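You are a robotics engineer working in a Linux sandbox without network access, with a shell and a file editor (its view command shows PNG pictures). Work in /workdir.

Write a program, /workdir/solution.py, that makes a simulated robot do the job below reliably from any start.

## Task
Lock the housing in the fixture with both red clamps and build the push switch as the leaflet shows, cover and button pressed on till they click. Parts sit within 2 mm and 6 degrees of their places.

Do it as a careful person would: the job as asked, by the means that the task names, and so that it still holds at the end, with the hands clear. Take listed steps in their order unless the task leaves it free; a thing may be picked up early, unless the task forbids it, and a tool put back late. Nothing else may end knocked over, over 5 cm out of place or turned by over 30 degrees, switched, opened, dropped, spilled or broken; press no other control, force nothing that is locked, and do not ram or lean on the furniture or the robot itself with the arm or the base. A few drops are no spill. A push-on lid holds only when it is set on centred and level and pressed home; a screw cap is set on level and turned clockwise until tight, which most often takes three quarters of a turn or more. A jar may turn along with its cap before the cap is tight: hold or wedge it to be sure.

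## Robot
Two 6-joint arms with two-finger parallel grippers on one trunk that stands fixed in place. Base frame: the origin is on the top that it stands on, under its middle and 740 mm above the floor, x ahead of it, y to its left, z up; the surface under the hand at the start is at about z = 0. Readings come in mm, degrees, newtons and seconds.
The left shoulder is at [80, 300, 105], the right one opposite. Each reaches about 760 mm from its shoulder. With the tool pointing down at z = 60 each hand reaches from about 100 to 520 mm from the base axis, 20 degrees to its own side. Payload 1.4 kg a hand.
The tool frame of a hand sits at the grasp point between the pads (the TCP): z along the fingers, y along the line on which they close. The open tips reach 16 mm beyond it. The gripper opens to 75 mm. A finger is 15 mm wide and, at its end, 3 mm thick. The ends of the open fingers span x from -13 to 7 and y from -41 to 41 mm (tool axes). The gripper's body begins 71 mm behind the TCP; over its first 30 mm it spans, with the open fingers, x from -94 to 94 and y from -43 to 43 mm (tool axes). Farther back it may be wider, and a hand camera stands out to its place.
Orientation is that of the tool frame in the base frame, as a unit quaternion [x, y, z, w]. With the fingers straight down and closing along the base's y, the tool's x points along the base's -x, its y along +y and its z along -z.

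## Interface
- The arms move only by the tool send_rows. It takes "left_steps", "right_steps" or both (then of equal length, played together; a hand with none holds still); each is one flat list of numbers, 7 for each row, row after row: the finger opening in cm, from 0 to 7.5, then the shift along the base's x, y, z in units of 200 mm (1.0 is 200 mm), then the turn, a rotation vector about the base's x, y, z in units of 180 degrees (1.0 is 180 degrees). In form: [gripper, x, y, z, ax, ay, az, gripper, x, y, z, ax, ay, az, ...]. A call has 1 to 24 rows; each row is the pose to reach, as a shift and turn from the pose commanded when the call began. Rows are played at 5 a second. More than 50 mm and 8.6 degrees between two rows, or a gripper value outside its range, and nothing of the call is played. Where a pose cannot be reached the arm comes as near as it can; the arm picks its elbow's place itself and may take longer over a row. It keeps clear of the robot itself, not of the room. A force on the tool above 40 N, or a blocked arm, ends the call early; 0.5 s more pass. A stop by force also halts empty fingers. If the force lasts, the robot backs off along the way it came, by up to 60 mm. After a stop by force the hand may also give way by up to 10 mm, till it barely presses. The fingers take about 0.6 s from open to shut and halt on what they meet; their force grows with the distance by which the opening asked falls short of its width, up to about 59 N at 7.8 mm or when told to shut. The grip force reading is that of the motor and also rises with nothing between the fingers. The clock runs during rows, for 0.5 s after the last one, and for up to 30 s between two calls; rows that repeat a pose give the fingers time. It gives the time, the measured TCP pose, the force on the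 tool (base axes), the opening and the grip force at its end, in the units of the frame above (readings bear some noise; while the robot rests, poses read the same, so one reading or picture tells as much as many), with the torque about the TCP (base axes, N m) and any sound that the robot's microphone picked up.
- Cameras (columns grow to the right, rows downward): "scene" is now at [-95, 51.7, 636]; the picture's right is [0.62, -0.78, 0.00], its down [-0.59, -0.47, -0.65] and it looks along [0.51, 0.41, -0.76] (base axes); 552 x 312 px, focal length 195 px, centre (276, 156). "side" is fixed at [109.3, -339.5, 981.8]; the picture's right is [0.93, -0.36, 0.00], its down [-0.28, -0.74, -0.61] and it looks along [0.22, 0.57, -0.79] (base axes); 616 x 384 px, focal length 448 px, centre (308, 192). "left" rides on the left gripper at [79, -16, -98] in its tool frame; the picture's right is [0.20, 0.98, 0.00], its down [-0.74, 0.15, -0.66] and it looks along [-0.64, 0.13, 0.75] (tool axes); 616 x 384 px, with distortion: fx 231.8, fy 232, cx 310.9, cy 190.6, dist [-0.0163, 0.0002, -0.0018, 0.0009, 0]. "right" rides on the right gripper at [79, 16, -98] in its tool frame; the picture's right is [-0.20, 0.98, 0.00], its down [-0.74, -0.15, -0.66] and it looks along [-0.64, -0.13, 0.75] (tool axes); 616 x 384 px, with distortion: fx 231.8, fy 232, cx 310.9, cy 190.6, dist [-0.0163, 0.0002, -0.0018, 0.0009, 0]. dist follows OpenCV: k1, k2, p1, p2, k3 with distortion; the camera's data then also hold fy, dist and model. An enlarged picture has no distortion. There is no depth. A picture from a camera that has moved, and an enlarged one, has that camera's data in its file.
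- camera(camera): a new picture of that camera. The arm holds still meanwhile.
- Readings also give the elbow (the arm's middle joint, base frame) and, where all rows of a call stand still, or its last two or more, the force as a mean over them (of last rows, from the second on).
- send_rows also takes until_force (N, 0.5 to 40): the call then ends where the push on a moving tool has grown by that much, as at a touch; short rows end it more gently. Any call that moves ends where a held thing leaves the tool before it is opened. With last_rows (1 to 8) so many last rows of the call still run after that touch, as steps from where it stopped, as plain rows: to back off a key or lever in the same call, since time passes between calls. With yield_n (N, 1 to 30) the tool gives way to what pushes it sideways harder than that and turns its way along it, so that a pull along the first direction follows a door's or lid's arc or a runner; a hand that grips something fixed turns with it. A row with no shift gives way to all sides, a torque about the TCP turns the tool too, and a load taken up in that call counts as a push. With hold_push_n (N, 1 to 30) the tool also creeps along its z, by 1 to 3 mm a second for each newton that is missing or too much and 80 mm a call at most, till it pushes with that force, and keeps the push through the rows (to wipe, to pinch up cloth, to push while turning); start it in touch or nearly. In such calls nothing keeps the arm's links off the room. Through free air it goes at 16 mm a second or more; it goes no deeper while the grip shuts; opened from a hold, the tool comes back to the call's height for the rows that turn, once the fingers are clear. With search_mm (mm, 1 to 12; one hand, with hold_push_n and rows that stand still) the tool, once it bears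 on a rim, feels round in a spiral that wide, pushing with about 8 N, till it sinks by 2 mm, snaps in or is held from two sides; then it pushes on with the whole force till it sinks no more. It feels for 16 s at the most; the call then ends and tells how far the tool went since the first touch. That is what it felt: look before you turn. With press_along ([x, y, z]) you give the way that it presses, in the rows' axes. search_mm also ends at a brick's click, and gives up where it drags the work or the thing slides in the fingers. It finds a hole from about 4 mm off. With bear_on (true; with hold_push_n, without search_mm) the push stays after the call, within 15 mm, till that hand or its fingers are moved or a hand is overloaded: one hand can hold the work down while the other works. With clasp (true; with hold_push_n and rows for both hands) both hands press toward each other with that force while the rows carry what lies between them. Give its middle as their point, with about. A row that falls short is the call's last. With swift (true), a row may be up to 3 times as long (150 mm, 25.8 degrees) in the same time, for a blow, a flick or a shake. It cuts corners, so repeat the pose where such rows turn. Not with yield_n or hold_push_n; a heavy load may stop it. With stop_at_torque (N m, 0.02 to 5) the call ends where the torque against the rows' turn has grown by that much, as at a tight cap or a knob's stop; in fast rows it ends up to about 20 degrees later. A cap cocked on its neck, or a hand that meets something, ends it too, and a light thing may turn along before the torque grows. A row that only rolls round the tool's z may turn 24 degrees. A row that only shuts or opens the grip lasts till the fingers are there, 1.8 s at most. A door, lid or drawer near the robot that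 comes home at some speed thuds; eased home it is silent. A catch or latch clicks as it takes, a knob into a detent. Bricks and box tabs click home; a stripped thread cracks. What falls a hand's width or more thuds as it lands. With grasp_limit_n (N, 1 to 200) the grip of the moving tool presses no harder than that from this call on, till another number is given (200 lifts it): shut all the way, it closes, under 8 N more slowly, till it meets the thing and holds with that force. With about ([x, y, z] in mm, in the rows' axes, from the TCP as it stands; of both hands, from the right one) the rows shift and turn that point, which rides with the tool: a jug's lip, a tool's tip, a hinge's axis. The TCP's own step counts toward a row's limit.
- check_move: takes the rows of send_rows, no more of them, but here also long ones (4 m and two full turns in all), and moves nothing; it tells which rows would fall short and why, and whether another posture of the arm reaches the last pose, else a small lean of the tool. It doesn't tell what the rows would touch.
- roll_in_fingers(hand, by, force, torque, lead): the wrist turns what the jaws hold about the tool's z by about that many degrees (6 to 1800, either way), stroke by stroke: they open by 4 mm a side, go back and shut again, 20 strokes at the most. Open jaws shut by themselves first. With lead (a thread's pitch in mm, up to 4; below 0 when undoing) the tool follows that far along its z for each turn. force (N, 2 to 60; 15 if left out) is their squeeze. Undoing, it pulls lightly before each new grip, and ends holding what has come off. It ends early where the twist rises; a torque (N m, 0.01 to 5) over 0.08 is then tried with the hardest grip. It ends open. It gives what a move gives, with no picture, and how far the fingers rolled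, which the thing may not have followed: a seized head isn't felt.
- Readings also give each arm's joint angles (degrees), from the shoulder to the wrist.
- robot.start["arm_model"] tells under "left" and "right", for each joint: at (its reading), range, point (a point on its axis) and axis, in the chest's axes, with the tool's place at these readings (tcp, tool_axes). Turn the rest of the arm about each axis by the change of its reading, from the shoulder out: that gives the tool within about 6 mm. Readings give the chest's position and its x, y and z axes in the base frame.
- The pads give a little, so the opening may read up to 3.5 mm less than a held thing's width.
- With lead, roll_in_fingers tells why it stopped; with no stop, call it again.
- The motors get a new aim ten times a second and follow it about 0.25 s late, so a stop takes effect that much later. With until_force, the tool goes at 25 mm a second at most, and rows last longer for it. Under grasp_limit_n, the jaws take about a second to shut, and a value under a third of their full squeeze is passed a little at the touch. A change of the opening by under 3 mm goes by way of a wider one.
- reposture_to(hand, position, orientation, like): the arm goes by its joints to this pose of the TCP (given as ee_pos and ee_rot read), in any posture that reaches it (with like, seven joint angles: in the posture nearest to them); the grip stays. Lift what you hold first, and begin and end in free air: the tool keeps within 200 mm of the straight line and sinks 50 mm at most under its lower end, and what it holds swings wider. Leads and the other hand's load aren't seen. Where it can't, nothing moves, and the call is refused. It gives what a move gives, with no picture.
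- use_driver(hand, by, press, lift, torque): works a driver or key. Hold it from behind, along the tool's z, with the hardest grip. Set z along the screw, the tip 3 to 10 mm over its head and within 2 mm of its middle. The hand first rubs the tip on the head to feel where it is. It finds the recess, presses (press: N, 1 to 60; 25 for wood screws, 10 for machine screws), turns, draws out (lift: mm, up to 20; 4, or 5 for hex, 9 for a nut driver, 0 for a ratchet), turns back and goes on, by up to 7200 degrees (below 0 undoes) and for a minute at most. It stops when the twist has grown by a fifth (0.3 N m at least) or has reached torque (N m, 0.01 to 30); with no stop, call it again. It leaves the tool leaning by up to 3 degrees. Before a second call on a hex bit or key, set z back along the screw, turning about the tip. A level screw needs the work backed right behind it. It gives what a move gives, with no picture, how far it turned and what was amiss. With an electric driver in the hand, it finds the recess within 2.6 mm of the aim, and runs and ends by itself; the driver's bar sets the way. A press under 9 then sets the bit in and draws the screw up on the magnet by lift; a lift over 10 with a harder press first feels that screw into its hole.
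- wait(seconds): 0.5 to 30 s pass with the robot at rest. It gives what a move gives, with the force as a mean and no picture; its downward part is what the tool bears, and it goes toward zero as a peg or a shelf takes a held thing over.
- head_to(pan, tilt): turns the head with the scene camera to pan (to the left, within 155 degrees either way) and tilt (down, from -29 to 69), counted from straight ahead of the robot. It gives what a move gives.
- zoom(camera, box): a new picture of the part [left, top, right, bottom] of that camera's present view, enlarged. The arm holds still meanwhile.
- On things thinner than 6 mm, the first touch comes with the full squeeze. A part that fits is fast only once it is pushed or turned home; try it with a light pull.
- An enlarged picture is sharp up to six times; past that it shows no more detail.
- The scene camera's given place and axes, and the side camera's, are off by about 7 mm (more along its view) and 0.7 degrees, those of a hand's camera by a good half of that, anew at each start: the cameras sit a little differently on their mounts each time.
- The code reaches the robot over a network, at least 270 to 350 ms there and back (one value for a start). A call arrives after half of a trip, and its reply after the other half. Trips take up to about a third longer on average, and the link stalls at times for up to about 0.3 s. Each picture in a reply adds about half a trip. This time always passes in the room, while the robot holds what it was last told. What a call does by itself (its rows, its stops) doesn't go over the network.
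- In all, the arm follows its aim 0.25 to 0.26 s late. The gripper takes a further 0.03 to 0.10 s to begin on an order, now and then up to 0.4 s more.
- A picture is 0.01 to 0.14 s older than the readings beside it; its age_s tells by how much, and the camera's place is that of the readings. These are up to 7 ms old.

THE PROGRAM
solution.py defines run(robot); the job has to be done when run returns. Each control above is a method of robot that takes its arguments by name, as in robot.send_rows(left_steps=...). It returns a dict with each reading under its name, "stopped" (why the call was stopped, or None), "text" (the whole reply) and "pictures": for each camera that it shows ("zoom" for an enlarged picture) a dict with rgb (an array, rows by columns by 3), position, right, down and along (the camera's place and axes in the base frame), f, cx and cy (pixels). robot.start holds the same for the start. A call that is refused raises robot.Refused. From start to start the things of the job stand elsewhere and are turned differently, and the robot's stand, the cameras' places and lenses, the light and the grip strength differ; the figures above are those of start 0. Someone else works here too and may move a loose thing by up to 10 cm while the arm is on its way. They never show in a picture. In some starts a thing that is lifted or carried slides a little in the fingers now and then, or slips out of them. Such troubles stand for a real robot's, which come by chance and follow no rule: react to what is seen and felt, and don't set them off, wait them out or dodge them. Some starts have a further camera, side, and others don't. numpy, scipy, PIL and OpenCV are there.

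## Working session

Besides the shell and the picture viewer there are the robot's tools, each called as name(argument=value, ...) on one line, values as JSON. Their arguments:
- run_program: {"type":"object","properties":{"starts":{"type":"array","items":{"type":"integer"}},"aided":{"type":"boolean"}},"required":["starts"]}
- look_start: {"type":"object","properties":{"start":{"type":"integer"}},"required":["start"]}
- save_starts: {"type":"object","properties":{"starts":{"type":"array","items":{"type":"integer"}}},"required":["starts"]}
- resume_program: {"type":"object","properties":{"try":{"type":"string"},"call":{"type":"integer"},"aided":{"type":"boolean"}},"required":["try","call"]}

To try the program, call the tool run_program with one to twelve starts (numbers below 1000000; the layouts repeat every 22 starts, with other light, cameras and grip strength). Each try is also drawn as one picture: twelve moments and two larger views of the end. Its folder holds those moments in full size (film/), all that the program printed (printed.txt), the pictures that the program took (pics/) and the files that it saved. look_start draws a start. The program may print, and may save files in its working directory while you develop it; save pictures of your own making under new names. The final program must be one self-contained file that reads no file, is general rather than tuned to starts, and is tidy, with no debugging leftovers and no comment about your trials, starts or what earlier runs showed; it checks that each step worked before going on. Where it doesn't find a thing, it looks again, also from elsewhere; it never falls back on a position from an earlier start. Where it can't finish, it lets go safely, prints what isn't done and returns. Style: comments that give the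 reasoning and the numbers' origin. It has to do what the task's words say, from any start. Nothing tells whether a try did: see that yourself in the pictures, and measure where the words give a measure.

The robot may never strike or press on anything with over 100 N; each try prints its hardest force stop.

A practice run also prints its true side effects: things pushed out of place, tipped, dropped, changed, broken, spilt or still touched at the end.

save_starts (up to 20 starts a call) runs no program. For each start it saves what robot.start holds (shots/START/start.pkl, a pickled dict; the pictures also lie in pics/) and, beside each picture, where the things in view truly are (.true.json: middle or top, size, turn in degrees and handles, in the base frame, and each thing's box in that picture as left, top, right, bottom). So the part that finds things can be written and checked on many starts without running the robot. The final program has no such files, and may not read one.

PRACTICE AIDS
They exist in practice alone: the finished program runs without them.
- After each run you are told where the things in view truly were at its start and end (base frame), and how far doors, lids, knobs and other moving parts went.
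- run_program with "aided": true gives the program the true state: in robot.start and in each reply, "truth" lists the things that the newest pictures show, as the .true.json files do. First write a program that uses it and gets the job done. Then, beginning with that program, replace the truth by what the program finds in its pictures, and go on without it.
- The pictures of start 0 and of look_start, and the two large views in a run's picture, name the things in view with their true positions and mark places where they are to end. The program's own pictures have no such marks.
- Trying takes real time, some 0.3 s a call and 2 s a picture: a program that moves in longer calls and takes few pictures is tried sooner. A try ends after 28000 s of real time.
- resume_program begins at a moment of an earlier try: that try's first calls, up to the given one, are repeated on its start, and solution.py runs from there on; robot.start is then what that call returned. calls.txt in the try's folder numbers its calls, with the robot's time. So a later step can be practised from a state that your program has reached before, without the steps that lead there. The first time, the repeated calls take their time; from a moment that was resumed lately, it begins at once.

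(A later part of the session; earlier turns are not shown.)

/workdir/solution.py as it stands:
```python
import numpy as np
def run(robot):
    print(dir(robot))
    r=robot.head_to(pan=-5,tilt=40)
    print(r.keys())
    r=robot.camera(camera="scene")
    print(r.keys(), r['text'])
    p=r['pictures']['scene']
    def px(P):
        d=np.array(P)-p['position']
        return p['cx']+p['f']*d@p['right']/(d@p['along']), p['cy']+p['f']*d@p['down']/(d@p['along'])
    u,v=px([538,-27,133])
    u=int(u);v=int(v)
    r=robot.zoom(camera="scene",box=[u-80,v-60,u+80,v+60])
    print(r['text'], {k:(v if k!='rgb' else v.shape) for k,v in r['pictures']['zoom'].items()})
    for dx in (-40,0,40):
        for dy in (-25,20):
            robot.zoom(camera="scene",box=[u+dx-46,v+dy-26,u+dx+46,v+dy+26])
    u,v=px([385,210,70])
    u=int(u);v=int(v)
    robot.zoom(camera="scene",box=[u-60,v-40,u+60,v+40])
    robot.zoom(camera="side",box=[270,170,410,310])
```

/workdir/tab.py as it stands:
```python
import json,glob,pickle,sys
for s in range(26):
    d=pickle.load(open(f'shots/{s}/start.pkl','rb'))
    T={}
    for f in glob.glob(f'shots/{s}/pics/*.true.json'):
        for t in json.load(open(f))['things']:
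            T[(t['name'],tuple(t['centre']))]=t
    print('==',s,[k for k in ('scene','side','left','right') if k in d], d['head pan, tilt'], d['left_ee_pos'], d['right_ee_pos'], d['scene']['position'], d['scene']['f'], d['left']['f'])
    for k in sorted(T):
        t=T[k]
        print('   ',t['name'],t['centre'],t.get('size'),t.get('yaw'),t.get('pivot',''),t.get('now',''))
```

```bash
cd /workdir; ls -R runs/004_start0; cat runs/004_start0/calls.txt; sed -i "s/d\['scene'\]/d['pictures']['scene']/g; s/d\['left'\]/d['pictures']['left']/g; s/if k in d\]/if k in d['pictures']]/" tab.py; python3 tab.py
```

```text
runs/004_start0:
calls.txt
film
film.png
pics
printed.txt
solution.py

runs/004_start0/film:
00_0s.png
01_0s.png
02_0s.png
03_2s.png
04_2s.png
05_2s.png
06_2s.png
07_2s.png
08_2s.png
09_6s.png
10_6s.png
11_6s.png

runs/004_start0/pics:
000_left.json
000_left.png
000_right.json
000_right.png
000_scene.json
000_scene.png
000_side.json
000_side.png
002_scene.json
002_scene.png
003_zoom.json
003_zoom.png
004_zoom.json
004_zoom.png
005_zoom.json
005_zoom.png
006_zoom.json
006_zoom.png
007_zoom.json
007_zoom.png
008_zoom.json
008_zoom.png
009_zoom.json
009_zoom.png
010_zoom.json
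010_zoom.png
011_zoom.json
011_zoom.png
1 1.7 s head_to
2 2.0 s camera
3 2.5 s zoom
4 3.0 s zoom
5 3.4 s zoom
6 3.9 s zoom
7 4.3 s zoom
8 4.8 s zoom
9 5.2 s zoom
10 5.7 s zoom
11 6.1 s zoom
== 0 ['scene', 'side', 'left', 'right'] [38.5, 49.2] [397.7, 294.5, 122.2] [306.4, -295.6, 128.2] [-95.   51.7 636. ] 195.2 231.8
    button cap [203.0, 67.0, 8.0] [24.0, 24.0, 15.0] 105.0  
    contact unit [488.0, 197.0, 20.0] [26.0, 29.0, 39.0] -150.0  
    cord grip [215.0, 177.0, 12.0] [22.0, 9.0, 24.0] -44.0  
    cord grip [415.0, 125.0, 12.0] [22.0, 9.0, 24.0] 173.0  
    green load terminal [214.0, -23.0, 13.0] [22.0, 29.0, 25.0] -57.0  
    leaflet [538.0, -27.0, 133.0] [420.0, 193.0, 265.0] -136.0  
    left swing clamp [442.0, 270.0, 83.0] None None [444.0, 267.0, 71.0] 0.0
    long switch housing [477.0, 576.0, 11.0] [132.0, 56.0, 22.0] 173.0  
    orange mains terminal [598.0, 337.0, 13.0] [22.0, 29.0, 25.0] 164.0  
    pilot lamp [683.0, 332.0, 16.0] [12.0, 12.0, 32.0] 21.0  
    right swing clamp [324.0, 152.0, 83.0] None None [327.0, 150.0, 71.0] 0.0
    switch cover [207.0, 296.0, 10.0] [104.0, 56.0, 19.0] -114.0  
== 1 ['scene', 'side', 'left', 'right'] [10.1, 52.2] [398.3, 294.4, 123.0] [310.8, -294.8, 183.1] [-81.3  14.  631.7] 190.8 231.8
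    button cap [361.0, 24.0, 8.0] [24.0, 24.0, 15.0] 51.0  
    contact unit [590.0, 338.0, 20.0] [26.0, 29.0, 39.0] -142.0  
    cord grip [88.0, 141.0, 12.0] [22.0, 9.0, 24.0] 165.0  
    cord grip [126.0, 33.0, 12.0] [22.0, 9.0, 24.0] 142.0  
    green load terminal [138.0, 244.0, 13.0] [22.0, 29.0, 25.0] 112.0  
    leaflet [491.0, -89.0, 133.0] [420.0, 193.0, 265.0] -130.0  
    left swing clamp [371.0, 199.0, 83.0] None None [373.0, 197.0, 71.0] 0.0
    long switch housing [637.0, 475.0, 11.0] [132.0, 56.0, 22.0] -94.0  
    orange mains terminal [592.0, 257.0, 13.0] [22.0, 29.0, 25.0] 140.0  
    pilot lamp [491.0, 246.0, 16.0] [12.0, 12.0, 32.0] 105.0  
    right swing clamp [253.0, 82.0, 83.0] None None [256.0, 79.0, 71.0] 0.0
    switch cover [185.0, -47.0, 10.0] [104.0, 56.0, 19.0] 39.0  
== 2 ['scene', 'side', 'left', 'right'] [4.1, 56.5] [398.3, 294.2, 123.5] [308.5, -295.4, 129.2] [-85.2   5.3 625.9] 254.9 231.8
    button cap [145.0, -41.0, 8.0] [24.0, 24.0, 15.0] 166.0  
    contact unit [200.0, 350.0, 20.0] [26.0, 29.0, 39.0] -30.0  
    cord grip [141.0, 106.0, 12.0] [22.0, 9.0, 24.0] 14.0  
    cord grip [160.0, 62.0, 12.0] [22.0, 9.0, 24.0] -110.0  
    green load terminal [293.0, 239.0, 13.0] [22.0, 29.0, 25.0] 84.0  
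    leaflet [581.0, -19.0, 133.0] [420.0, 193.0, 265.0] -141.0  
    left swing clamp [406.0, 234.0, 83.0] None None [409.0, 232.0, 71.0] 0.0
    long switch housing [644.0, 481.0, 11.0] [132.0, 56.0, 22.0] -33.0  
    orange mains terminal [440.0, 376.0, 13.0] [22.0, 29.0, 25.0] -13.0  
    right swing clamp [289.0, 117.0, 83.0] None None [291.0, 115.0, 71.0] 0.0
    switch cover [319.0, -12.0, 10.0] [104.0, 56.0, 19.0] 61.0  
== 3 ['scene', 'side', 'left', 'right'] [30.8, 60.5] [185.6, 627.6, 118.4] [308.8, -295.4, 129.8] [-99.8  35.9 620.9] 221.5 231.8
    button cap [81.0, -125.0, 8.0] [24.0, 24.0, 15.0] -103.0  
    contact unit [709.0, 512.0, 20.0] [26.0, 29.0, 39.0] -78.0  
    cord grip [264.0, -31.0, 12.0] [22.0, 9.0, 24.0] -114.0  
    cord grip [370.0, 44.0, 12.0] [22.0, 9.0, 24.0] 140.0  
    green load terminal [291.0, 254.0, 13.0] [22.0, 29.0, 25.0] -45.0  
    leaflet [562.0, -23.0, 133.0] [420.0, 193.0, 265.0] -136.0  
    long switch housing [577.0, 428.0, 11.0] [132.0, 56.0, 22.0] 150.0  
    orange mains terminal [468.0, 590.0, 13.0] [22.0, 29.0, 25.0] 151.0  
    pilot lamp [470.0, 404.0, 16.0] [12.0, 12.0, 32.0] -81.0  
    right swing clamp [324.0, 152.0, 83.0] None None [327.0, 150.0, 71.0] 0.0
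    switch cover [154.0, 56.0, 10.0] [104.0, 56.0, 19.0] 165.0  
== 4 ['scene', 'side', 'left', 'right'] [19.7, 67.9] [396.9, 294.6, 116.5] [398.0, -294.7, 122.3] [-103.5   20.3  612.4] 192.5 231.8
    button cap [359.0, 108.0, 8.0] [24.0, 24.0, 15.0] 68.0  
    contact unit [139.0, 241.0, 20.0] [26.0, 29.0, 39.0] 44.0  
    cord grip [174.0, 89.0, 12.0] [22.0, 9.0, 24.0] -45.0  
    cord grip [290.0, -134.0, 12.0] [22.0, 9.0, 24.0] -104.0  
    green load terminal [390.0, 179.0, 13.0] [22.0, 29.0, 25.0] 148.0  
    leaflet [546.0, -3.0, 133.0] [420.0, 193.0, 265.0] -93.0  
    left swing clamp [271.0, 253.0, 83.0] None None [275.0, 253.0, 71.0] 0.0
    long switch housing [367.0, 518.0, 11.0] [132.0, 56.0, 22.0] -26.0  
    orange mains terminal [200.0, 550.0, 13.0] [22.0, 29.0, 25.0] -154.0  
    right swing clamp [271.0, 87.0, 83.0] None None [275.0, 87.0, 71.0] 0.0
    switch cover [93.0, 130.0, 10.0] [104.0, 56.0, 19.0] 112.0  
== 5 ['scene', 'side', 'left', 'right'] [6.0, 57.0] [397.5, 293.8, 117.9] [299.4, -242.8, 126.1] [-85.9   7.8 625.3] 236.9 231.8
    button cap [105.0, -127.0, 8.0] [24.0, 24.0, 15.0] 115.0  
    contact unit [478.0, 437.0, 20.0] [26.0, 29.0, 39.0] 152.0  
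    cord grip [230.0, -212.0, 12.0] [22.0, 9.0, 24.0] 108.0  
    cord grip [434.0, 97.0, 12.0] [22.0, 9.0, 24.0] 26.0  
    green load terminal [146.0, -46.0, 13.0] [22.0, 29.0, 25.0] -113.0  
    leaflet [524.0, -93.0, 133.0] [420.0, 193.0, 265.0] -125.0  
    left swing clamp [371.0, 199.0, 83.0] None None [373.0, 197.0, 71.0] 0.0
    long switch housing [153.0, 174.0, 11.0] [132.0, 56.0, 22.0] 100.0  
    orange mains terminal [702.0, 349.0, 13.0] [22.0, 29.0, 25.0] -161.0  
    pilot lamp [491.0, 246.0, 16.0] [12.0, 12.0, 32.0] -18.0  
    right swing clamp [253.0, 82.0, 83.0] None None [256.0, 79.0, 71.0] 0.0
    switch cover [324.0, -30.0, 10.0] [104.0, 56.0, 19.0] 33.0  
== 6 ['scene', 'side', 'left', 'right'] [28.1, 59.0] [397.8, 294.5, 118.2] [398.2, -294.5, 125.0] [-96.6  33.9 622.7] 191.1 231.8
    button cap [303.0, -61.0, 8.0] [24.0, 24.0, 15.0] -13.0  
    contact unit [361.0, 154.0, 20.0] [26.0, 29.0, 39.0] 23.0  
    cord grip [241.0, -143.0, 12.0] [22.0, 9.0, 24.0] 179.0  
    cord grip [388.0, 64.0, 12.0] [22.0, 9.0, 24.0] -169.0  
    green load terminal [332.0, -269.0, 13.0] [22.0, 29.0, 25.0] 56.0  
    leaflet [589.0, 111.0, 133.0] [420.0, 193.0, 265.0] -81.0  
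    left swing clamp [271.0, 253.0, 83.0] None None [275.0, 253.0, 71.0] 0.0
    long switch housing [463.0, 559.0, 11.0] [132.0, 56.0, 22.0] 77.0  
    pilot lamp [75.0, 499.0, 16.0] [12.0, 12.0, 32.0] 103.0  
    right swing clamp [271.0, 87.0, 83.0] None None [275.0, 87.0, 71.0] 0.0
    switch cover [147.0, 79.0, 10.0] [104.0, 56.0, 19.0] 34.0  
== 7 ['scene', 'side', 'left', 'right'] [5.6, 55.3] [397.0, 294.3, 114.9] [388.4, -219.5, 122.4] [-83.9   7.5 627.5] 233.9 231.8
    button cap [31.0, 181.0, 8.0] [24.0, 24.0, 15.0] -120.0  
    contact unit [451.0, 342.0, 20.0] [26.0, 29.0, 39.0] -34.0  
    cord grip [87.0, -154.0, 12.0] [22.0, 9.0, 24.0] -118.0  
    cord grip [133.0, -28.0, 12.0] [22.0, 9.0, 24.0] 39.0  
    green load terminal [281.0, 231.0, 13.0] [22.0, 29.0, 25.0] 133.0  
    leaflet [522.0, -12.0, 133.0] [420.0, 193.0, 265.0] -150.0  
    left swing clamp [371.0, 199.0, 83.0] None None [373.0, 197.0, 71.0] 0.0
    long switch housing [701.0, 231.0, 11.0] [132.0, 56.0, 22.0] -84.0  
    orange mains terminal [619.0, 459.0, 13.0] [22.0, 29.0, 25.0] 115.0  
    right swing clamp [253.0, 82.0, 83.0] None None [256.0, 79.0, 71.0] 0.0
    switch cover [111.0, 138.0, 10.0] [104.0, 56.0, 19.0] -143.0  
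== 8 ['scene', 'side', 'left', 'right'] [28.8, 63.0] [160.9, 542.5, 123.7] [397.5, -295.1, 125.3] [-101.3   32.2  617.9] 241.4 231.8
    button cap [217.0, -97.0, 8.0] [24.0, 24.0, 15.0] -14.0  
    contact unit [113.0, 372.0, 20.0] [26.0, 29.0, 39.0] 135.0  
    cord grip [352.0, -226.0, 12.0] [22.0, 9.0, 24.0] 84.0  
    cord grip [428.0, -163.0, 12.0] [22.0, 9.0, 24.0] -58.0  
    green load terminal [146.0, 52.0, 13.0] [22.0, 29.0, 25.0] 20.0  
    leaflet [461.0, 259.0, 133.0] [420.0, 193.0, 265.0] -94.0  
    left swing clamp [221.0, 303.0, 83.0] None None [225.0, 303.0, 71.0] 0.0
    long switch housing [206.0, 488.0, 11.0] [132.0, 56.0, 22.0] 30.0  
    orange mains terminal [401.0, 570.0, 13.0] [22.0, 29.0, 25.0] -87.0  
    pilot lamp [324.0, 356.0, 16.0] [12.0, 12.0, 32.0] -137.0  
    right swing clamp [221.0, 137.0, 83.0] None None [225.0, 137.0, 71.0] 0.0
    switch cover [-15.0, 151.0, 10.0] [104.0, 56.0, 19.0] -36.0  
== 9 ['scene', 'side', 'left', 'right'] [22.3, 59.2] [396.8, 294.1, 114.5] [397.8, -295.0, 121.8] [-93.7  27.2 622.4] 192.2 231.8
    button cap [325.0, -7.0, 8.0] [24.0, 24.0, 15.0] 44.0  
    contact unit [264.0, 479.0, 20.0] [26.0, 29.0, 39.0] 109.0  
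    cord grip [97.0, 58.0, 12.0] [22.0, 9.0, 24.0] -127.0  
    cord grip [347.0, -119.0, 12.0] [22.0, 9.0, 24.0] -46.0  
    green load terminal [147.0, -117.0, 13.0] [22.0, 29.0, 25.0] 165.0  
    leaflet [560.0, 121.0, 133.0] [420.0, 193.0, 265.0] -96.0  
    left swing clamp [271.0, 253.0, 83.0] None None [275.0, 253.0, 71.0] 0.0
    long switch housing [74.0, 551.0, 11.0] [132.0, 56.0, 22.0] 141.0  
    orange mains terminal [368.0, 383.0, 13.0] [22.0, 29.0, 25.0] 142.0  
    pilot lamp [345.0, 621.0, 16.0] [12.0, 12.0, 32.0] -104.0  
    right swing clamp [271.0, 87.0, 83.0] None None [275.0, 87.0, 71.0] 0.0
    switch cover [117.0, 137.0, 10.0] [104.0, 56.0, 19.0] 15.0  
== 10 ['scene', 'side', 'left', 'right'] [11.5, 55.1] [167.0, 535.4, 120.7] [306.9, -295.3, 128.0] [-84.9  15.3 627.8] 245.9 231.8
    button cap [192.0, -159.0, 8.0] [24.0, 24.0, 15.0] 95.0  
    contact unit [682.0, 376.0, 20.0] [26.0, 29.0, 39.0] 84.0  
    cord grip [145.0, 61.0, 12.0] [22.0, 9.0, 24.0] -1.0  
    cord grip [422.0, 103.0, 12.0] [22.0, 9.0, 24.0] 1.0  
    green load terminal [390.0, 60.0, 13.0] [22.0, 29.0, 25.0] 74.0  
    leaflet [580.0, -26.0, 133.0] [420.0, 193.0, 265.0] -144.0  
    left swing clamp [442.0, 270.0, 83.0] None None [444.0, 267.0, 71.0] 0.0
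    long switch housing [558.0, 455.0, 11.0] [132.0, 56.0, 22.0] 94.0  
    orange mains terminal [812.0, 404.0, 13.0] [22.0, 29.0, 25.0] 11.0  
    pilot lamp [356.0, 468.0, 16.0] [12.0, 12.0, 32.0] -160.0  
    right swing clamp [324.0, 152.0, 83.0] None None [327.0, 150.0, 71.0] 0.0
    switch cover [203.0, 242.0, 10.0] [104.0, 56.0, 19.0] -52.0  
== 11 ['scene', 'side', 'left', 'right'] [21.9, 57.2] [186.5, 628.8, 107.5] [385.6, -230.0, 185.3] [-91.3  27.7 625. ] 239.7 231.8
    button cap [234.0, -116.0, 8.0] [24.0, 24.0, 15.0] -90.0  
    contact unit [569.0, 361.0, 20.0] [26.0, 29.0, 39.0] 8.0  
    cord grip [210.0, 87.0, 12.0] [22.0, 9.0, 24.0] 98.0  
    cord grip [275.0, 340.0, 12.0] [22.0, 9.0, 24.0] -107.0  
    green load terminal [281.0, 218.0, 13.0] [22.0, 29.0, 25.0] -111.0  
    leaflet [519.0, -23.0, 133.0] [420.0, 193.0, 265.0] -150.0  
    left swing clamp [442.0, 270.0, 83.0] None None [444.0, 267.0, 71.0] 0.0
    long switch housing [567.0, 532.0, 11.0] [132.0, 56.0, 22.0] -137.0  
    orange mains terminal [670.0, 538.0, 13.0] [22.0, 29.0, 25.0] -19.0  
    pilot lamp [338.0, 385.0, 16.0] [12.0, 12.0, 32.0] -138.0  
    right swing clamp [324.0, 152.0, 83.0] None None [327.0, 150.0, 71.0] 0.0
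    switch cover [139.0, 25.0, 10.0] [104.0, 56.0, 19.0] 88.0  
== 12 ['scene', 'side', 'left', 'right'] [27.3, 57.8] [398.3, 293.6, 112.0] [307.1, -294.9, 128.1] [-94.6  33.7 624.3] 243.0 231.8
    button cap [90.0, 104.0, 8.0] [24.0, 24.0, 15.0] -144.0  
    contact unit [380.0, 353.0, 20.0] [26.0, 29.0, 39.0] 11.0  
    cord grip [111.0, 147.0, 12.0] [22.0, 9.0, 24.0] 140.0  
    cord grip [201.0, -113.0, 12.0] [22.0, 9.0, 24.0] 143.0  
    green load terminal [267.0, 228.0, 13.0] [22.0, 29.0, 25.0] 111.0  
    leaflet [560.0, -70.0, 133.0] [420.0, 193.0, 265.0] -140.0  
    left swing clamp [442.0, 270.0, 83.0] None None [444.0, 267.0, 71.0] 0.0
    long switch housing [540.0, 441.0, 11.0] [132.0, 56.0, 22.0] 23.0  
    orange mains terminal [667.0, 539.0, 13.0] [22.0, 29.0, 25.0] -74.0  
    pilot lamp [639.0, 260.0, 16.0] [12.0, 12.0, 32.0] -21.0  
    right swing clamp [324.0, 152.0, 83.0] None None [327.0, 150.0, 71.0] 0.0
    switch cover [265.0, 12.0, 10.0] [104.0, 56.0, 19.0] -77.0  
== 13 ['scene', 'side', 'left', 'right'] [18.9, 46.2] [398.7, 294.7, 129.0] [307.5, -295.4, 128.1] [-78.7  27.9 640.5] 228.8 231.8
    button cap [229.0, 75.0, 8.0] [24.0, 24.0, 15.0] 125.0  
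    contact unit [513.0, 465.0, 20.0] [26.0, 29.0, 39.0] 78.0  
    cord grip [257.0, 42.0, 12.0] [22.0, 9.0, 24.0] -114.0  
    cord grip [335.0, 57.0, 12.0] [22.0, 9.0, 24.0] 49.0  
    green load terminal [445.0, 64.0, 13.0] [22.0, 29.0, 25.0] -176.0  
    leaflet [582.0, -25.0, 133.0] [420.0, 193.0, 265.0] -134.0  
    left swing clamp [442.0, 270.0, 83.0] None None [444.0, 267.0, 71.0] 0.0
    long switch housing [261.0, 273.0, 11.0] [132.0, 56.0, 22.0] 79.0  
    orange mains terminal [632.0, 439.0, 13.0] [22.0, 29.0, 25.0] 55.0  
    pilot lamp [652.0, 258.0, 16.0] [12.0, 12.0, 32.0] -75.0  
    right swing clamp [324.0, 152.0, 83.0] None None [327.0, 150.0, 71.0] 0.0
    switch cover [276.0, -102.0, 10.0] [104.0, 56.0, 19.0] -123.0  
== 14 ['scene', 'side', 'left', 'right'] [24.5, 52.7] [397.9, 295.1, 115.3] [388.0, -218.2, 121.5] [-87.7  32.8 631. ] 207.6 231.8
    button cap [216.0, -167.0, 8.0] [24.0, 24.0, 15.0] -176.0  
    contact unit [601.0, 269.0, 20.0] [26.0, 29.0, 39.0] 71.0  
    cord grip [141.0, -142.0, 12.0] [22.0, 9.0, 24.0] 63.0  
    cord grip [360.0, 14.0, 12.0] [22.0, 9.0, 24.0] -130.0  
    green load terminal [441.0, 149.0, 13.0] [22.0, 29.0, 25.0] -67.0  
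    leaflet [595.0, 2.0, 133.0] [420.0, 193.0, 265.0] -145.0  
    left swing clamp [442.0, 270.0, 83.0] None None [444.0, 267.0, 71.0] 0.0
    long switch housing [416.0, 438.0, 11.0] [132.0, 56.0, 22.0] -153.0  
    orange mains terminal [637.0, 511.0, 13.0] [22.0, 29.0, 25.0] 58.0  
    right swing clamp [324.0, 152.0, 83.0] None None [327.0, 150.0, 71.0] 0.0
    switch cover [199.0, 29.0, 10.0] [104.0, 56.0, 19.0] -91.0  
== 15 ['scene', 'side', 'left', 'right'] [35.1, 60.5] [397.8, 294.3, 124.4] [309.7, -294.6, 293.1] [-102.6   40.4  620.9] 245.3 231.8
    button cap [130.0, 10.0, 8.0] [24.0, 24.0, 15.0] -25.0  
    contact unit [622.0, 487.0, 20.0] [26.0, 29.0, 39.0] 30.0  
    cord grip [190.0, 278.0, 12.0] [22.0, 9.0, 24.0] -28.0  
    cord grip [306.0, 77.0, 12.0] [22.0, 9.0, 24.0] -144.0  
    green load terminal [410.0, 128.0, 13.0] [22.0, 29.0, 25.0] 150.0  
    leaflet [513.0, -28.0, 133.0] [420.0, 193.0, 265.0] -131.0  
    left swing clamp [371.0, 270.0, 83.0] None None [373.0, 267.0, 71.0] 0.0
    long switch housing [463.0, 528.0, 11.0] [132.0, 56.0, 22.0] 75.0  
    orange mains terminal [260.0, 355.0, 13.0] [22.0, 29.0, 25.0] -69.0  
    pilot lamp [273.0, 285.0, 16.0] [12.0, 12.0, 32.0] 112.0  
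    right swing clamp [253.0, 152.0, 83.0] None None [256.0, 150.0, 71.0] 0.0
    switch cover [256.0, 4.0, 10.0] [104.0, 56.0, 19.0] 61.0  
== 16 ['scene', 'side', 'left', 'right'] [-3.2, 61.6] [398.5, 294.5, 128.1] [309.6, -295.1, 133.0] [-91.5  -3.8 619.5] 196.5 231.8
    button cap [182.0, -236.0, 8.0] [24.0, 24.0, 15.0] -148.0  
    contact unit [518.0, 344.0, 20.0] [26.0, 29.0, 39.0] -15.0  
    cord grip [193.0, 120.0, 12.0] [22.0, 9.0, 24.0] 23.0  
    cord grip [211.0, 219.0, 12.0] [22.0, 9.0, 24.0] -107.0  
    green load terminal [381.0, 85.0, 15.0] [22.0, 29.0, 25.0] -103.0  
    leaflet [449.0, -127.0, 133.0] [420.0, 193.0, 265.0] -103.0  
    left swing clamp [371.0, 199.0, 83.0] None None [373.0, 197.0, 71.0] 0.0
    long switch housing [331.0, 396.0, 11.0] [132.0, 56.0, 22.0] 20.0  
    orange mains terminal [547.0, 194.0, 13.0] [22.0, 29.0, 25.0] -17.0  
    pilot lamp [460.0, 264.0, 16.0] [12.0, 12.0, 32.0] 93.0  
    right swing clamp [253.0, 82.0, 83.0] None None [256.0, 79.0, 71.0] 0.0
    switch cover [153.0, -112.0, 10.0] [104.0, 56.0, 19.0] -108.0  
== 17 ['scene', 'side', 'left', 'right'] [23.8, 56.5] [397.6, 293.8, 116.1] [387.5, -218.5, 128.6] [-91.4  30.3 625.9] 220.0 231.8
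    button cap [135.0, 204.0, 8.0] [24.0, 24.0, 15.0] -26.0  
    contact unit [534.0, 190.0, 20.0] [26.0, 29.0, 39.0] -47.0  
    cord grip [197.0, 144.0, 12.0] [22.0, 9.0, 24.0] 162.0  
    cord grip [213.0, 25.0, 12.0] [22.0, 9.0, 24.0] 113.0  
    green load terminal [250.0, -7.0, 13.0] [22.0, 29.0, 25.0] -51.0  
    leaflet [564.0, 2.0, 133.0] [420.0, 193.0, 265.0] -141.0  
    left swing clamp [442.0, 270.0, 83.0] None None [444.0, 267.0, 71.0] 0.0
    long switch housing [712.0, 473.0, 11.0] [132.0, 56.0, 22.0] -25.0  
    orange mains terminal [613.0, 435.0, 13.0] [22.0, 29.0, 25.0] 127.0  
    pilot lamp [646.0, 275.0, 16.0] [12.0, 12.0, 32.0] -15.0  
    right swing clamp [324.0, 152.0, 83.0] None None [327.0, 150.0, 71.0] 0.0
    switch cover [135.0, 64.0, 10.0] [104.0, 56.0, 19.0] 39.0  
== 18 ['scene', 'side', 'left', 'right'] [-5.1, 58.0] [388.0, 220.6, 137.2] [398.0, -295.0, 121.8] [-87.1  -6.5 624. ] 202.4 231.8
    button cap [301.0, -515.0, 8.0] [24.0, 24.0, 15.0] 90.0  
    contact unit [127.0, -131.0, 20.0] [26.0, 29.0, 39.0] 63.0  
    cord grip [369.0, -42.0, 12.0] [22.0, 9.0, 24.0] 34.0  
    cord grip [733.0, -338.0, 12.0] [22.0, 9.0, 24.0] 58.0  
    green load terminal [525.0, -251.0, 13.0] [22.0, 29.0, 25.0] 175.0  
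    leaflet [601.0, -60.0, 133.0] [420.0, 193.0, 265.0] -44.0  
    left swing clamp [296.0, -124.0, 83.0] None None [298.0, -122.0, 71.0] 0.0
    long switch housing [97.0, 98.0, 11.0] [132.0, 56.0, 22.0] 58.0  
    orange mains terminal [197.0, -207.0, 13.0] [22.0, 29.0, 25.0] 85.0  
    pilot lamp [155.0, 186.0, 16.0] [12.0, 12.0, 32.0] 5.0  
    right swing clamp [413.0, -242.0, 83.0] None None [416.0, -239.0, 71.0] 0.0
    switch cover [767.0, -407.0, 10.0] [104.0, 56.0, 19.0] -141.0  
== 19 ['scene', 'side', 'left', 'right'] [16.5, 54.3] [397.7, 294.3, 113.8] [307.6, -294.7, 127.6] [-85.6  22.  628.8] 229.1 231.8
    button cap [100.0, -13.0, 8.0] [24.0, 24.0, 15.0] -170.0  
    contact unit [595.0, 507.0, 20.0] [26.0, 29.0, 39.0] -58.0  
    cord grip [165.0, 2.0, 12.0] [22.0, 9.0, 24.0] -2.0  
    cord grip [202.0, 244.0, 12.0] [22.0, 9.0, 24.0] -103.0  
    green load terminal [426.0, 86.0, 13.0] [22.0, 29.0, 25.0] -75.0  
    leaflet [602.0, -27.0, 133.0] [420.0, 193.0, 265.0] -134.0  
    left swing clamp [442.0, 270.0, 83.0] None None [444.0, 267.0, 71.0] 0.0
    long switch housing [602.0, 338.0, 11.0] [132.0, 56.0, 22.0] -16.0  
    orange mains terminal [668.0, 587.0, 13.0] [22.0, 29.0, 25.0] 13.0  
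    pilot lamp [349.0, 328.0, 16.0] [12.0, 12.0, 32.0] 150.0  
    right swing clamp [324.0, 152.0, 83.0] None None [327.0, 150.0, 71.0] 0.0
    switch cover [229.0, 52.0, 10.0] [104.0, 56.0, 19.0] 136.0  
== 20 ['scene', 'side', 'left', 'right'] [11.1, 47.6] [397.3, 294.0, 123.4] [309.2, -295.1, 129.3] [-77.   16.3 638.3] 196.0 231.8
    button cap [212.0, -80.0, 8.0] [24.0, 24.0, 15.0] -138.0  
    contact unit [589.0, 591.0, 20.0] [26.0, 29.0, 39.0] 27.0  
    cord grip [299.0, 5.0, 12.0] [22.0, 9.0, 24.0] -170.0  
    cord grip [418.0, 132.0, 12.0] [22.0, 9.0, 24.0] -41.0  
    green load terminal [293.0, 262.0, 13.0] [22.0, 29.0, 25.0] -3.0  
    leaflet [574.0, -31.0, 133.0] [420.0, 193.0, 265.0] -140.0  
    left swing clamp [442.0, 270.0, 83.0] None None [444.0, 267.0, 71.0] 0.0
    long switch housing [781.0, 487.0, 11.0] [132.0, 56.0, 22.0] -98.0  
    orange mains terminal [630.0, 487.0, 13.0] [22.0, 29.0, 25.0] -120.0  
    pilot lamp [377.0, 416.0, 16.0] [12.0, 12.0, 32.0] 137.0  
    right swing clamp [324.0, 152.0, 83.0] None None [327.0, 150.0, 71.0] 0.0
    switch cover [155.0, 74.0, 10.0] [104.0, 56.0, 19.0] -130.0  
== 21 ['scene', 'side', 'left', 'right'] [-17.2, 58.2] [299.5, 242.5, 133.2] [186.1, -629.4, 117.7] [-90.2 -21.5 623.8] 231.2 231.8
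    button cap [504.0, -503.0, 8.0] [24.0, 24.0, 15.0] 36.0  
    contact unit [133.0, 119.0, 20.0] [26.0, 29.0, 39.0] 149.0  
    cord grip [425.0, -326.0, 12.0] [22.0, 9.0, 24.0] -113.0  
    cord grip [578.0, -489.0, 12.0] [22.0, 9.0, 24.0] -96.0  
    green load terminal [290.0, -33.0, 13.0] [22.0, 29.0, 25.0] 147.0  
    leaflet [550.0, -4.0, 133.0] [420.0, 193.0, 265.0] -48.0  
    left swing clamp [225.0, -124.0, 83.0] None None [228.0, -122.0, 71.0] 0.0
    long switch housing [265.0, -337.0, 11.0] [132.0, 56.0, 22.0] -86.0  
    orange mains terminal [-11.0, -94.0, 13.0] [22.0, 29.0, 25.0] -75.0  
    pilot lamp [150.0, -17.0, 16.0] [12.0, 12.0, 32.0] 141.0  
    right swing clamp [343.0, -242.0, 83.0] None None [345.0, -239.0, 71.0] 0.0
    switch cover [670.0, -380.0, 10.0] [104.0, 56.0, 19.0] 62.0  
== 22 ['scene', 'side', 'left', 'right'] [30.7, 49.1] [397.8, 294.5, 121.7] [306.6, -295.8, 127.7] [-88.5  42.5 636.2] 209.4 231.8
    button cap [203.0, 67.0, 8.0] [24.0, 24.0, 15.0] 105.0  
    contact unit [488.0, 197.0, 20.0] [26.0, 29.0, 39.0] -150.0  
    cord grip [215.0, 177.0, 12.0] [22.0, 9.0, 24.0] -44.0  
    cord grip [415.0, 125.0, 12.0] [22.0, 9.0, 24.0] 173.0  
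    green load terminal [214.0, -23.0, 13.0] [22.0, 29.0, 25.0] -57.0  
    leaflet [538.0, -27.0, 133.0] [420.0, 193.0, 265.0] -136.0  
    left swing clamp [442.0, 270.0, 83.0] None None [444.0, 267.0, 71.0] 0.0
    long switch housing [477.0, 576.0, 11.0] [132.0, 56.0, 22.0] 173.0  
    orange mains terminal [598.0, 337.0, 13.0] [22.0, 29.0, 25.0] 164.0  
    pilot lamp [683.0, 332.0, 16.0] [12.0, 12.0, 32.0] 21.0  
    right swing clamp [324.0, 152.0, 83.0] None None [327.0, 150.0, 71.0] 0.0
    switch cover [207.0, 296.0, 10.0] [104.0, 56.0, 19.0] -114.0  
== 23 ['scene', 'side', 'left', 'right'] [35.9, 56.0] [398.2, 294.3, 123.0] [310.9, -294.7, 182.6] [-98.8  44.3 626.5] 247.4 231.8
    button cap [361.0, 24.0, 8.0] [24.0, 24.0, 15.0] 51.0  
    contact unit [590.0, 338.0, 20.0] [26.0, 29.0, 39.0] -142.0  
    cord grip [88.0, 141.0, 12.0] [22.0, 9.0, 24.0] 165.0  
    cord grip [126.0, 33.0, 12.0] [22.0, 9.0, 24.0] 142.0  
    green load terminal [138.0, 244.0, 13.0] [22.0, 29.0, 25.0] 112.0  
    leaflet [491.0, -89.0, 133.0] [420.0, 193.0, 265.0] -130.0  
    left swing clamp [371.0, 199.0, 83.0] None None [373.0, 197.0, 71.0] 0.0
    long switch housing [637.0, 475.0, 11.0] [132.0, 56.0, 22.0] -94.0  
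    orange mains terminal [592.0, 257.0, 13.0] [22.0, 29.0, 25.0] 140.0  
    pilot lamp [491.0, 246.0, 16.0] [12.0, 12.0, 32.0] 105.0  
    right swing clamp [253.0, 82.0, 83.0] None None [256.0, 79.0, 71.0] 0.0
    switch cover [185.0, -47.0, 10.0] [104.0, 56.0, 19.0] 39.0  
== 24 ['scene', 'side', 'left', 'right'] [9.4, 59.4] [398.2, 294.4, 123.5] [308.3, -295.5, 129.4] [-89.4  11.6 622.3] 197.1 231.8
    button cap [145.0, -41.0, 8.0] [24.0, 24.0, 15.0] 166.0  
    contact unit [200.0, 350.0, 20.0] [26.0, 29.0, 39.0] -30.0  
    cord grip [141.0, 106.0, 12.0] [22.0, 9.0, 24.0] 14.0  
    cord grip [160.0, 62.0, 12.0] [22.0, 9.0, 24.0] -110.0  
    green load terminal [293.0, 239.0, 13.0] [22.0, 29.0, 25.0] 84.0  
    leaflet [581.0, -19.0, 133.0] [420.0, 193.0, 265.0] -141.0  
    left swing clamp [406.0, 234.0, 83.0] None None [409.0, 232.0, 71.0] 0.0
    long switch housing [644.0, 481.0, 11.0] [132.0, 56.0, 22.0] -33.0  
    orange mains terminal [440.0, 376.0, 13.0] [22.0, 29.0, 25.0] -13.0  
    right swing clamp [289.0, 117.0, 83.0] None None [291.0, 115.0, 71.0] 0.0
    switch cover [319.0, -12.0, 10.0] [104.0, 56.0, 19.0] 61.0  
== 25 ['scene', 'side', 'left', 'right'] [34.1, 56.8] [185.7, 627.7, 118.6] [308.8, -295.2, 129.8] [-98.2  41.9 625.5] 220.9 231.8
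    button cap [81.0, -125.0, 8.0] [24.0, 24.0, 15.0] -103.0  
    contact unit [709.0, 512.0, 20.0] [26.0, 29.0, 39.0] -78.0  
    cord grip [264.0, -31.0, 12.0] [22.0, 9.0, 24.0] -114.0  
    cord grip [370.0, 44.0, 12.0] [22.0, 9.0, 24.0] 140.0  
    green load terminal [291.0, 254.0, 13.0] [22.0, 29.0, 25.0] -45.0  
    leaflet [562.0, -23.0, 133.0] [420.0, 193.0, 265.0] -136.0  
    long switch housing [577.0, 428.0, 11.0] [132.0, 56.0, 22.0] 150.0  
    orange mains terminal [468.0, 590.0, 13.0] [22.0, 29.0, 25.0] 151.0  
    pilot lamp [470.0, 404.0, 16.0] [12.0, 12.0, 32.0] -81.0  
    right swing clamp [324.0, 152.0, 83.0] None None [327.0, 150.0, 71.0] 0.0
    switch cover [154.0, 56.0, 10.0] [104.0, 56.0, 19.0] 165.0  
```

View /workdir/runs/004_start0/film.png

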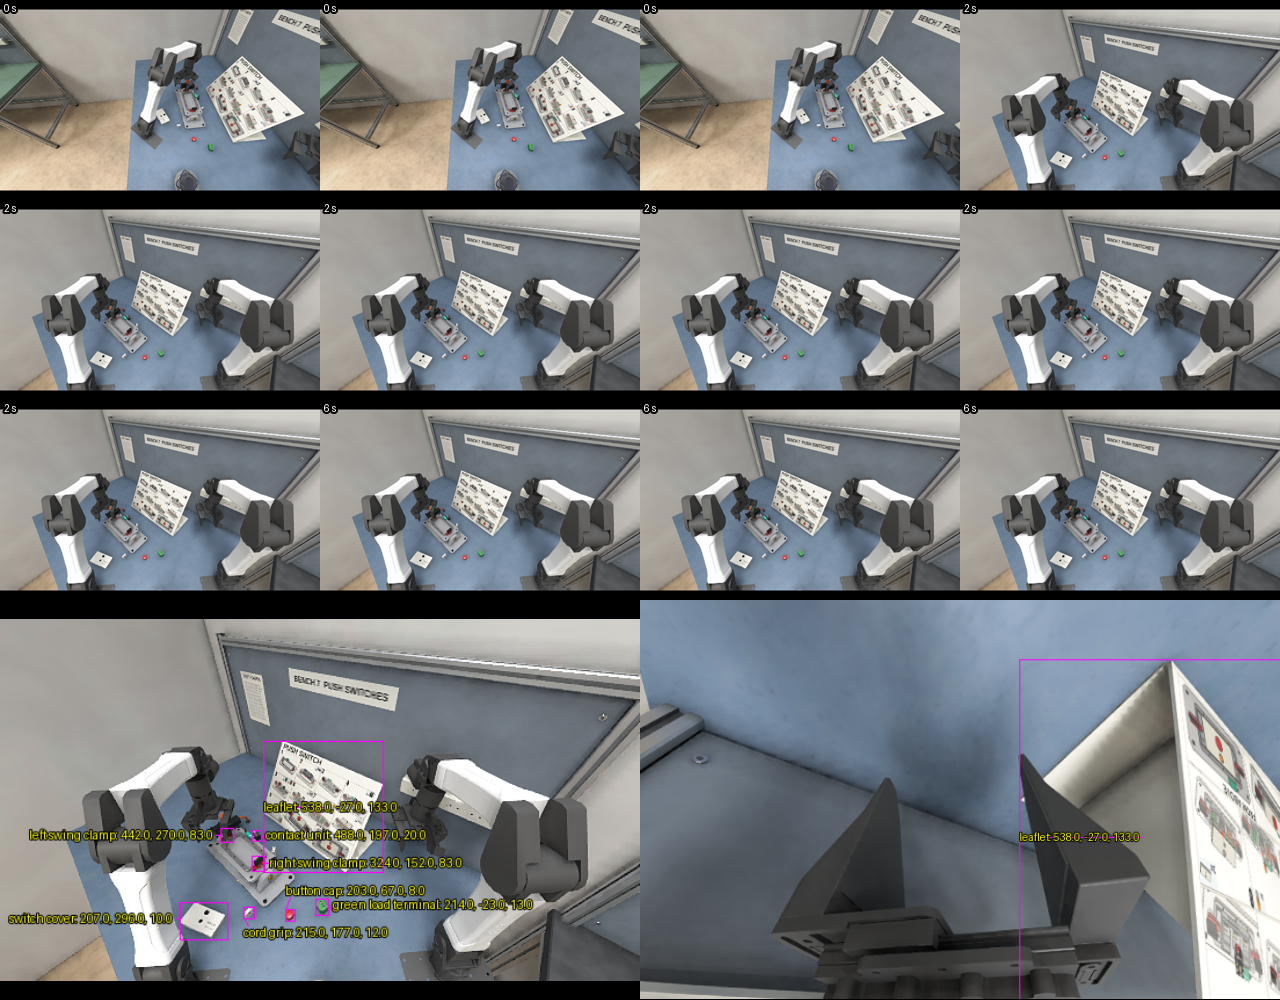

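```bash
cd /workdir; mkdir -p v; cat > mont.py <<'E'
import sys,cv2,numpy as np
def mont(files,out,cols=2,scale=1.0,label=True):
    ims=[cv2.imread(f) if isinstance(f,str) else f for f in files]
    ims=[cv2.resize(i,None,fx=scale,fy=scale,interpolation=cv2.INTER_CUBIC if scale>1 else cv2.INTER_AREA) for i in ims]
    h=max(i.shape[0] for i in ims);w=max(i.shape[1] for i in ims)
    rows=(len(ims)+cols-1)//cols
    M=np.zeros((rows*h,cols*w,3),np.uint8)
    for k,i in enumerate(ims):
        if label and isinstance(files[k],str):
            cv2.putText(i,files[k].split('/')[-1][:-4],(3,12),0,0.45,(0,255,255),1)
        M[k//cols*h:k//cols*h+i.shape[0],k%cols*w:k%cols*w+i.shape[1]]=i
    cv2.imwrite(out,M)
if __name__=='__main__':
    mont(sys.argv[4:],sys.argv[1],int(sys.argv[2]),float(sys.argv[3]))
E
P=runs/004_start0/pics; python3 mont.py v/a.png 3 1 $P/004_zoom.png $P/006_zoom.png $P/008_zoom.png $P/005_zoom.png $P/007_zoom.png $P/009_zoom.png $P/003_zoom.png $P/010_zoom.png $P/011_zoom.png
```

```text
(no output)
```

View /workdir/v/a.png

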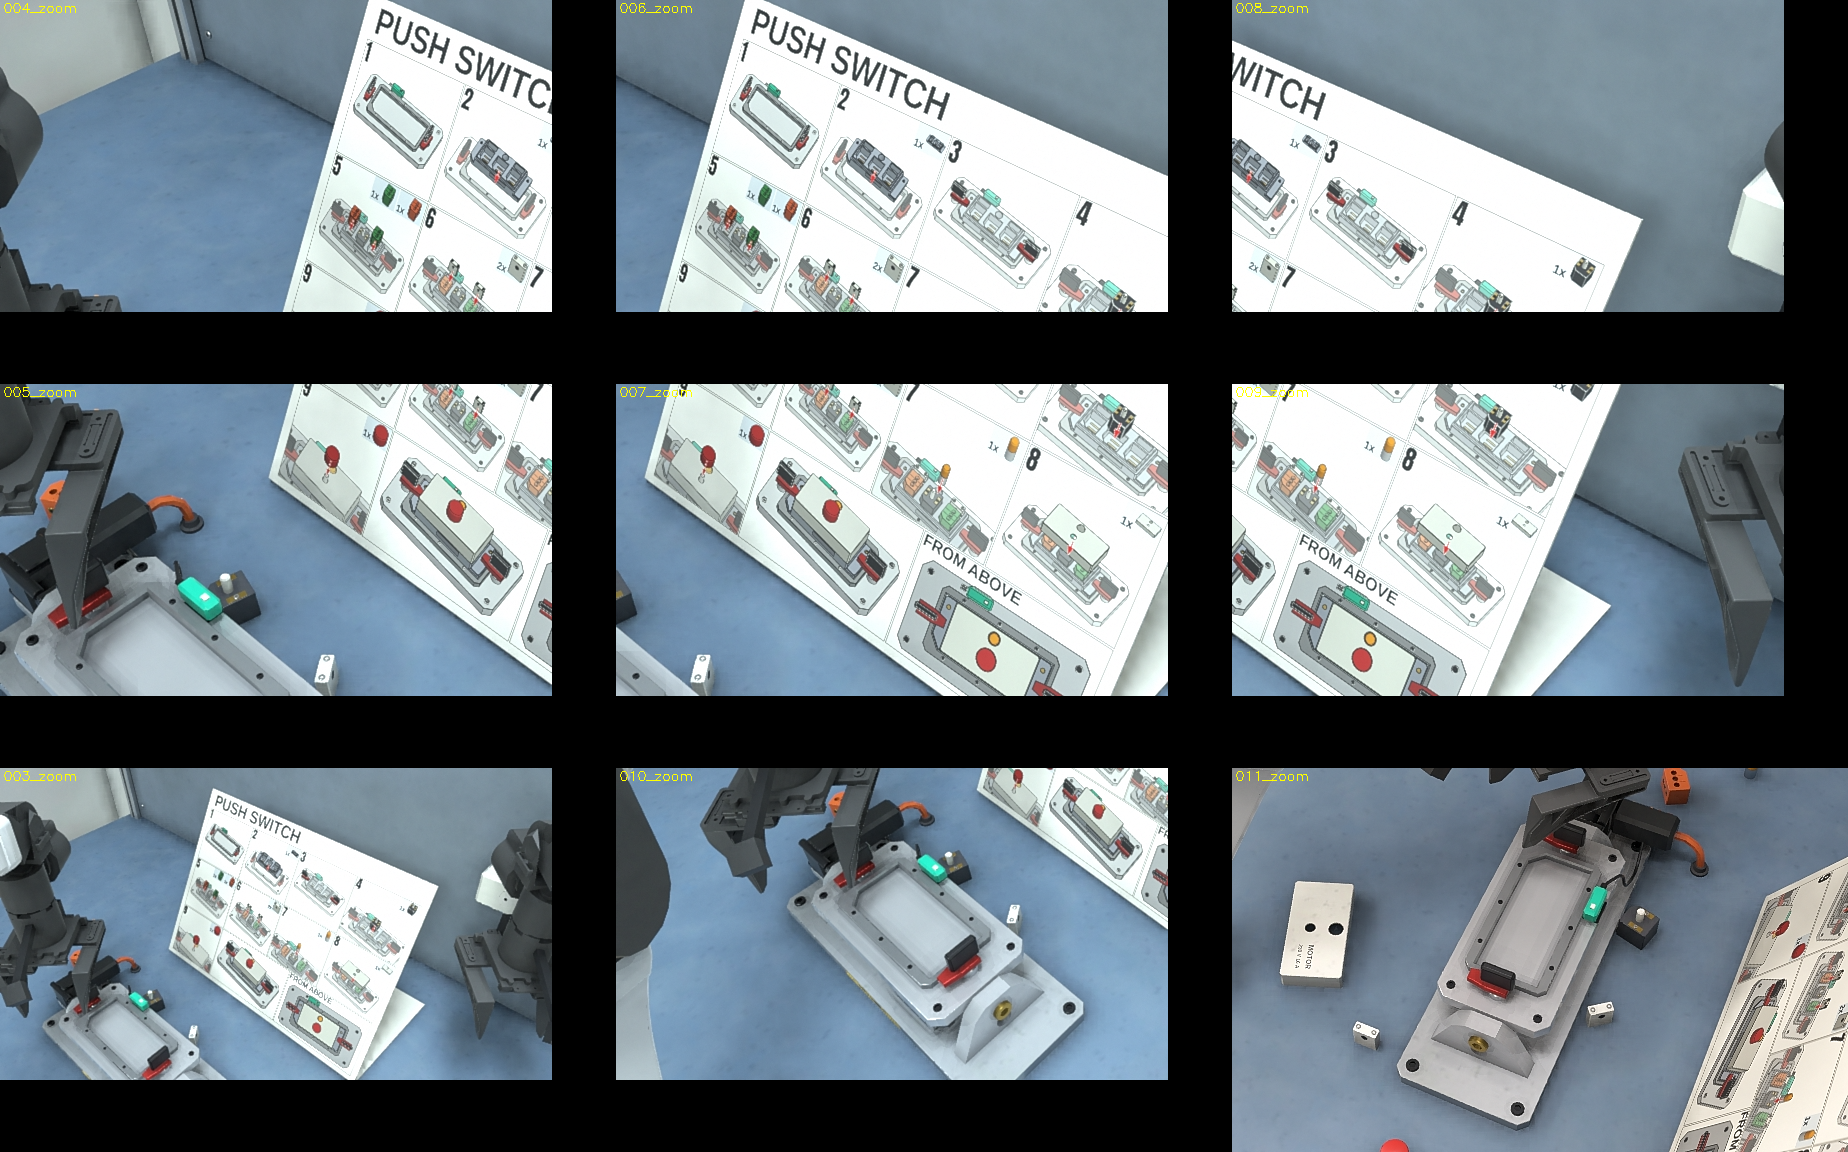

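```bash
cd /workdir; mkdir -p src; cat > src/explore_base.py <<'E'
import numpy as np, os, sys, json, pickle, time
from scipy.spatial.transform import Rotation as Rot
def Rz(d): return Rot.from_euler('z',d,degrees=True).as_matrix()
def Ry(d): return Rot.from_euler('y',d,degrees=True).as_matrix()
def Rx(d): return Rot.from_euler('x',d,degrees=True).as_matrix()
DOWN=np.diag([-1.,1,-1])
class Arm:
    def __init__(s,robot,side):
        s.r=robot;s.side=side;s.grip=7.5;s.upd(robot.start)
    def upd(s,r):
        s.last=r
        s.p=np.array(r[s.side+'_ee_pos']);s.R=Rot.from_quat(r[s.side+'_ee_rot']).as_matrix()
        s.q=np.array(r[s.side+'_joint angles']);s.f=np.array(r[s.side+'_wrist_force'])
    def rel(s,dp,dR=np.eye(3),grip=None,step=30,astep=7,hold=1,**kw):
        if grip is not None: s.grip=grip
        dp=np.array(dp,float)
        rv=Rot.from_matrix(dR).as_rotvec(degrees=True)
        n=int(max(1,np.ceil(np.linalg.norm(dp)/step),np.ceil(np.linalg.norm(rv)/astep)))
        k=int(np.ceil(n/22)); m=int(np.ceil(n/k))
        for _ in range(k):
            rows=[]
            for i in list(range(1,m+1))+[m]*hold:
                t=i/m/k
                rows+=[s.grip,*(dp*t/200),*(rv*t/180)]
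            r=s.r.send_rows(**{s.side+'_steps':[float(x) for x in rows]},**kw)
            s.upd(r)
            if r['stopped']: print('STOP',r['stopped']);break
        return r
    def go(s,p,R,**kw):
        r=s.rel(np.array(p)-s.p,R@s.R.T,**kw)
        print(s.side,'go',np.round(p,1),'->',s.p,'ang err',np.round(Rot.from_matrix(s.R@R.T).as_rotvec(degrees=True),1),s.q,s.f)
        return r
def zoomat(robot,cam,pic,P,z):
    d=np.array(P)-pic['position']
    u=pic['cx']+pic['f']*d@pic['right']/(d@pic['along']);v=pic['cy']+pic['f']*d@pic['down']/(d@pic['along'])
    H,W=pic['rgb'].shape[:2]
    w=W/z;h=H/z
    u=np.clip(u,w/2,W-w/2);v=np.clip(v,h/2,H-h/2)
    return robot.zoom(camera=cam,box=[float(u-w/2),float(v-h/2),float(u+w/2),float(v+h/2)])
E
cat src/explore_base.py > solution.py; cat >> solution.py <<'E'
def run(robot):
    print(os.getcwd(), os.path.exists('/workdir/src'), sys.version, os.cpu_count())
    L=Arm(robot,'left')
    r=L.rel([-20,0,40])
    print(r['text']); print(r['pictures'].keys())
    # look at the leaflet
    L.go([330,230,260],Rz(-15)@Ry(-25)@DOWN)
    pic=robot.camera(camera='left')['pictures']['left']
    L.go([380,200,280],Rz(-5)@Ry(-40)@DOWN)
    L.go([380,200,280],Rz(-5)@Ry(-40)@DOWN)
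    pic=robot.camera(camera='left')['pictures']['left']
    c=np.array([538,-27,133.]); ex=np.array([-.72,-.695,0]); ey=np.array([.695*193,-.72*193,265])
    for a in (-140,0,140):
        for b in (.3,0,-.3):
            r=zoomat(robot,'left',pic,c+a*ex+b*ey,4)
    print(r['text'],{k:(v if k!='rgb' else v.shape) for k,v in r['pictures']['zoom'].items()})
    print(robot.check_move(left_steps=[7.5,2,0,0,0,0,0]))
E
```

```text
(no output)
```

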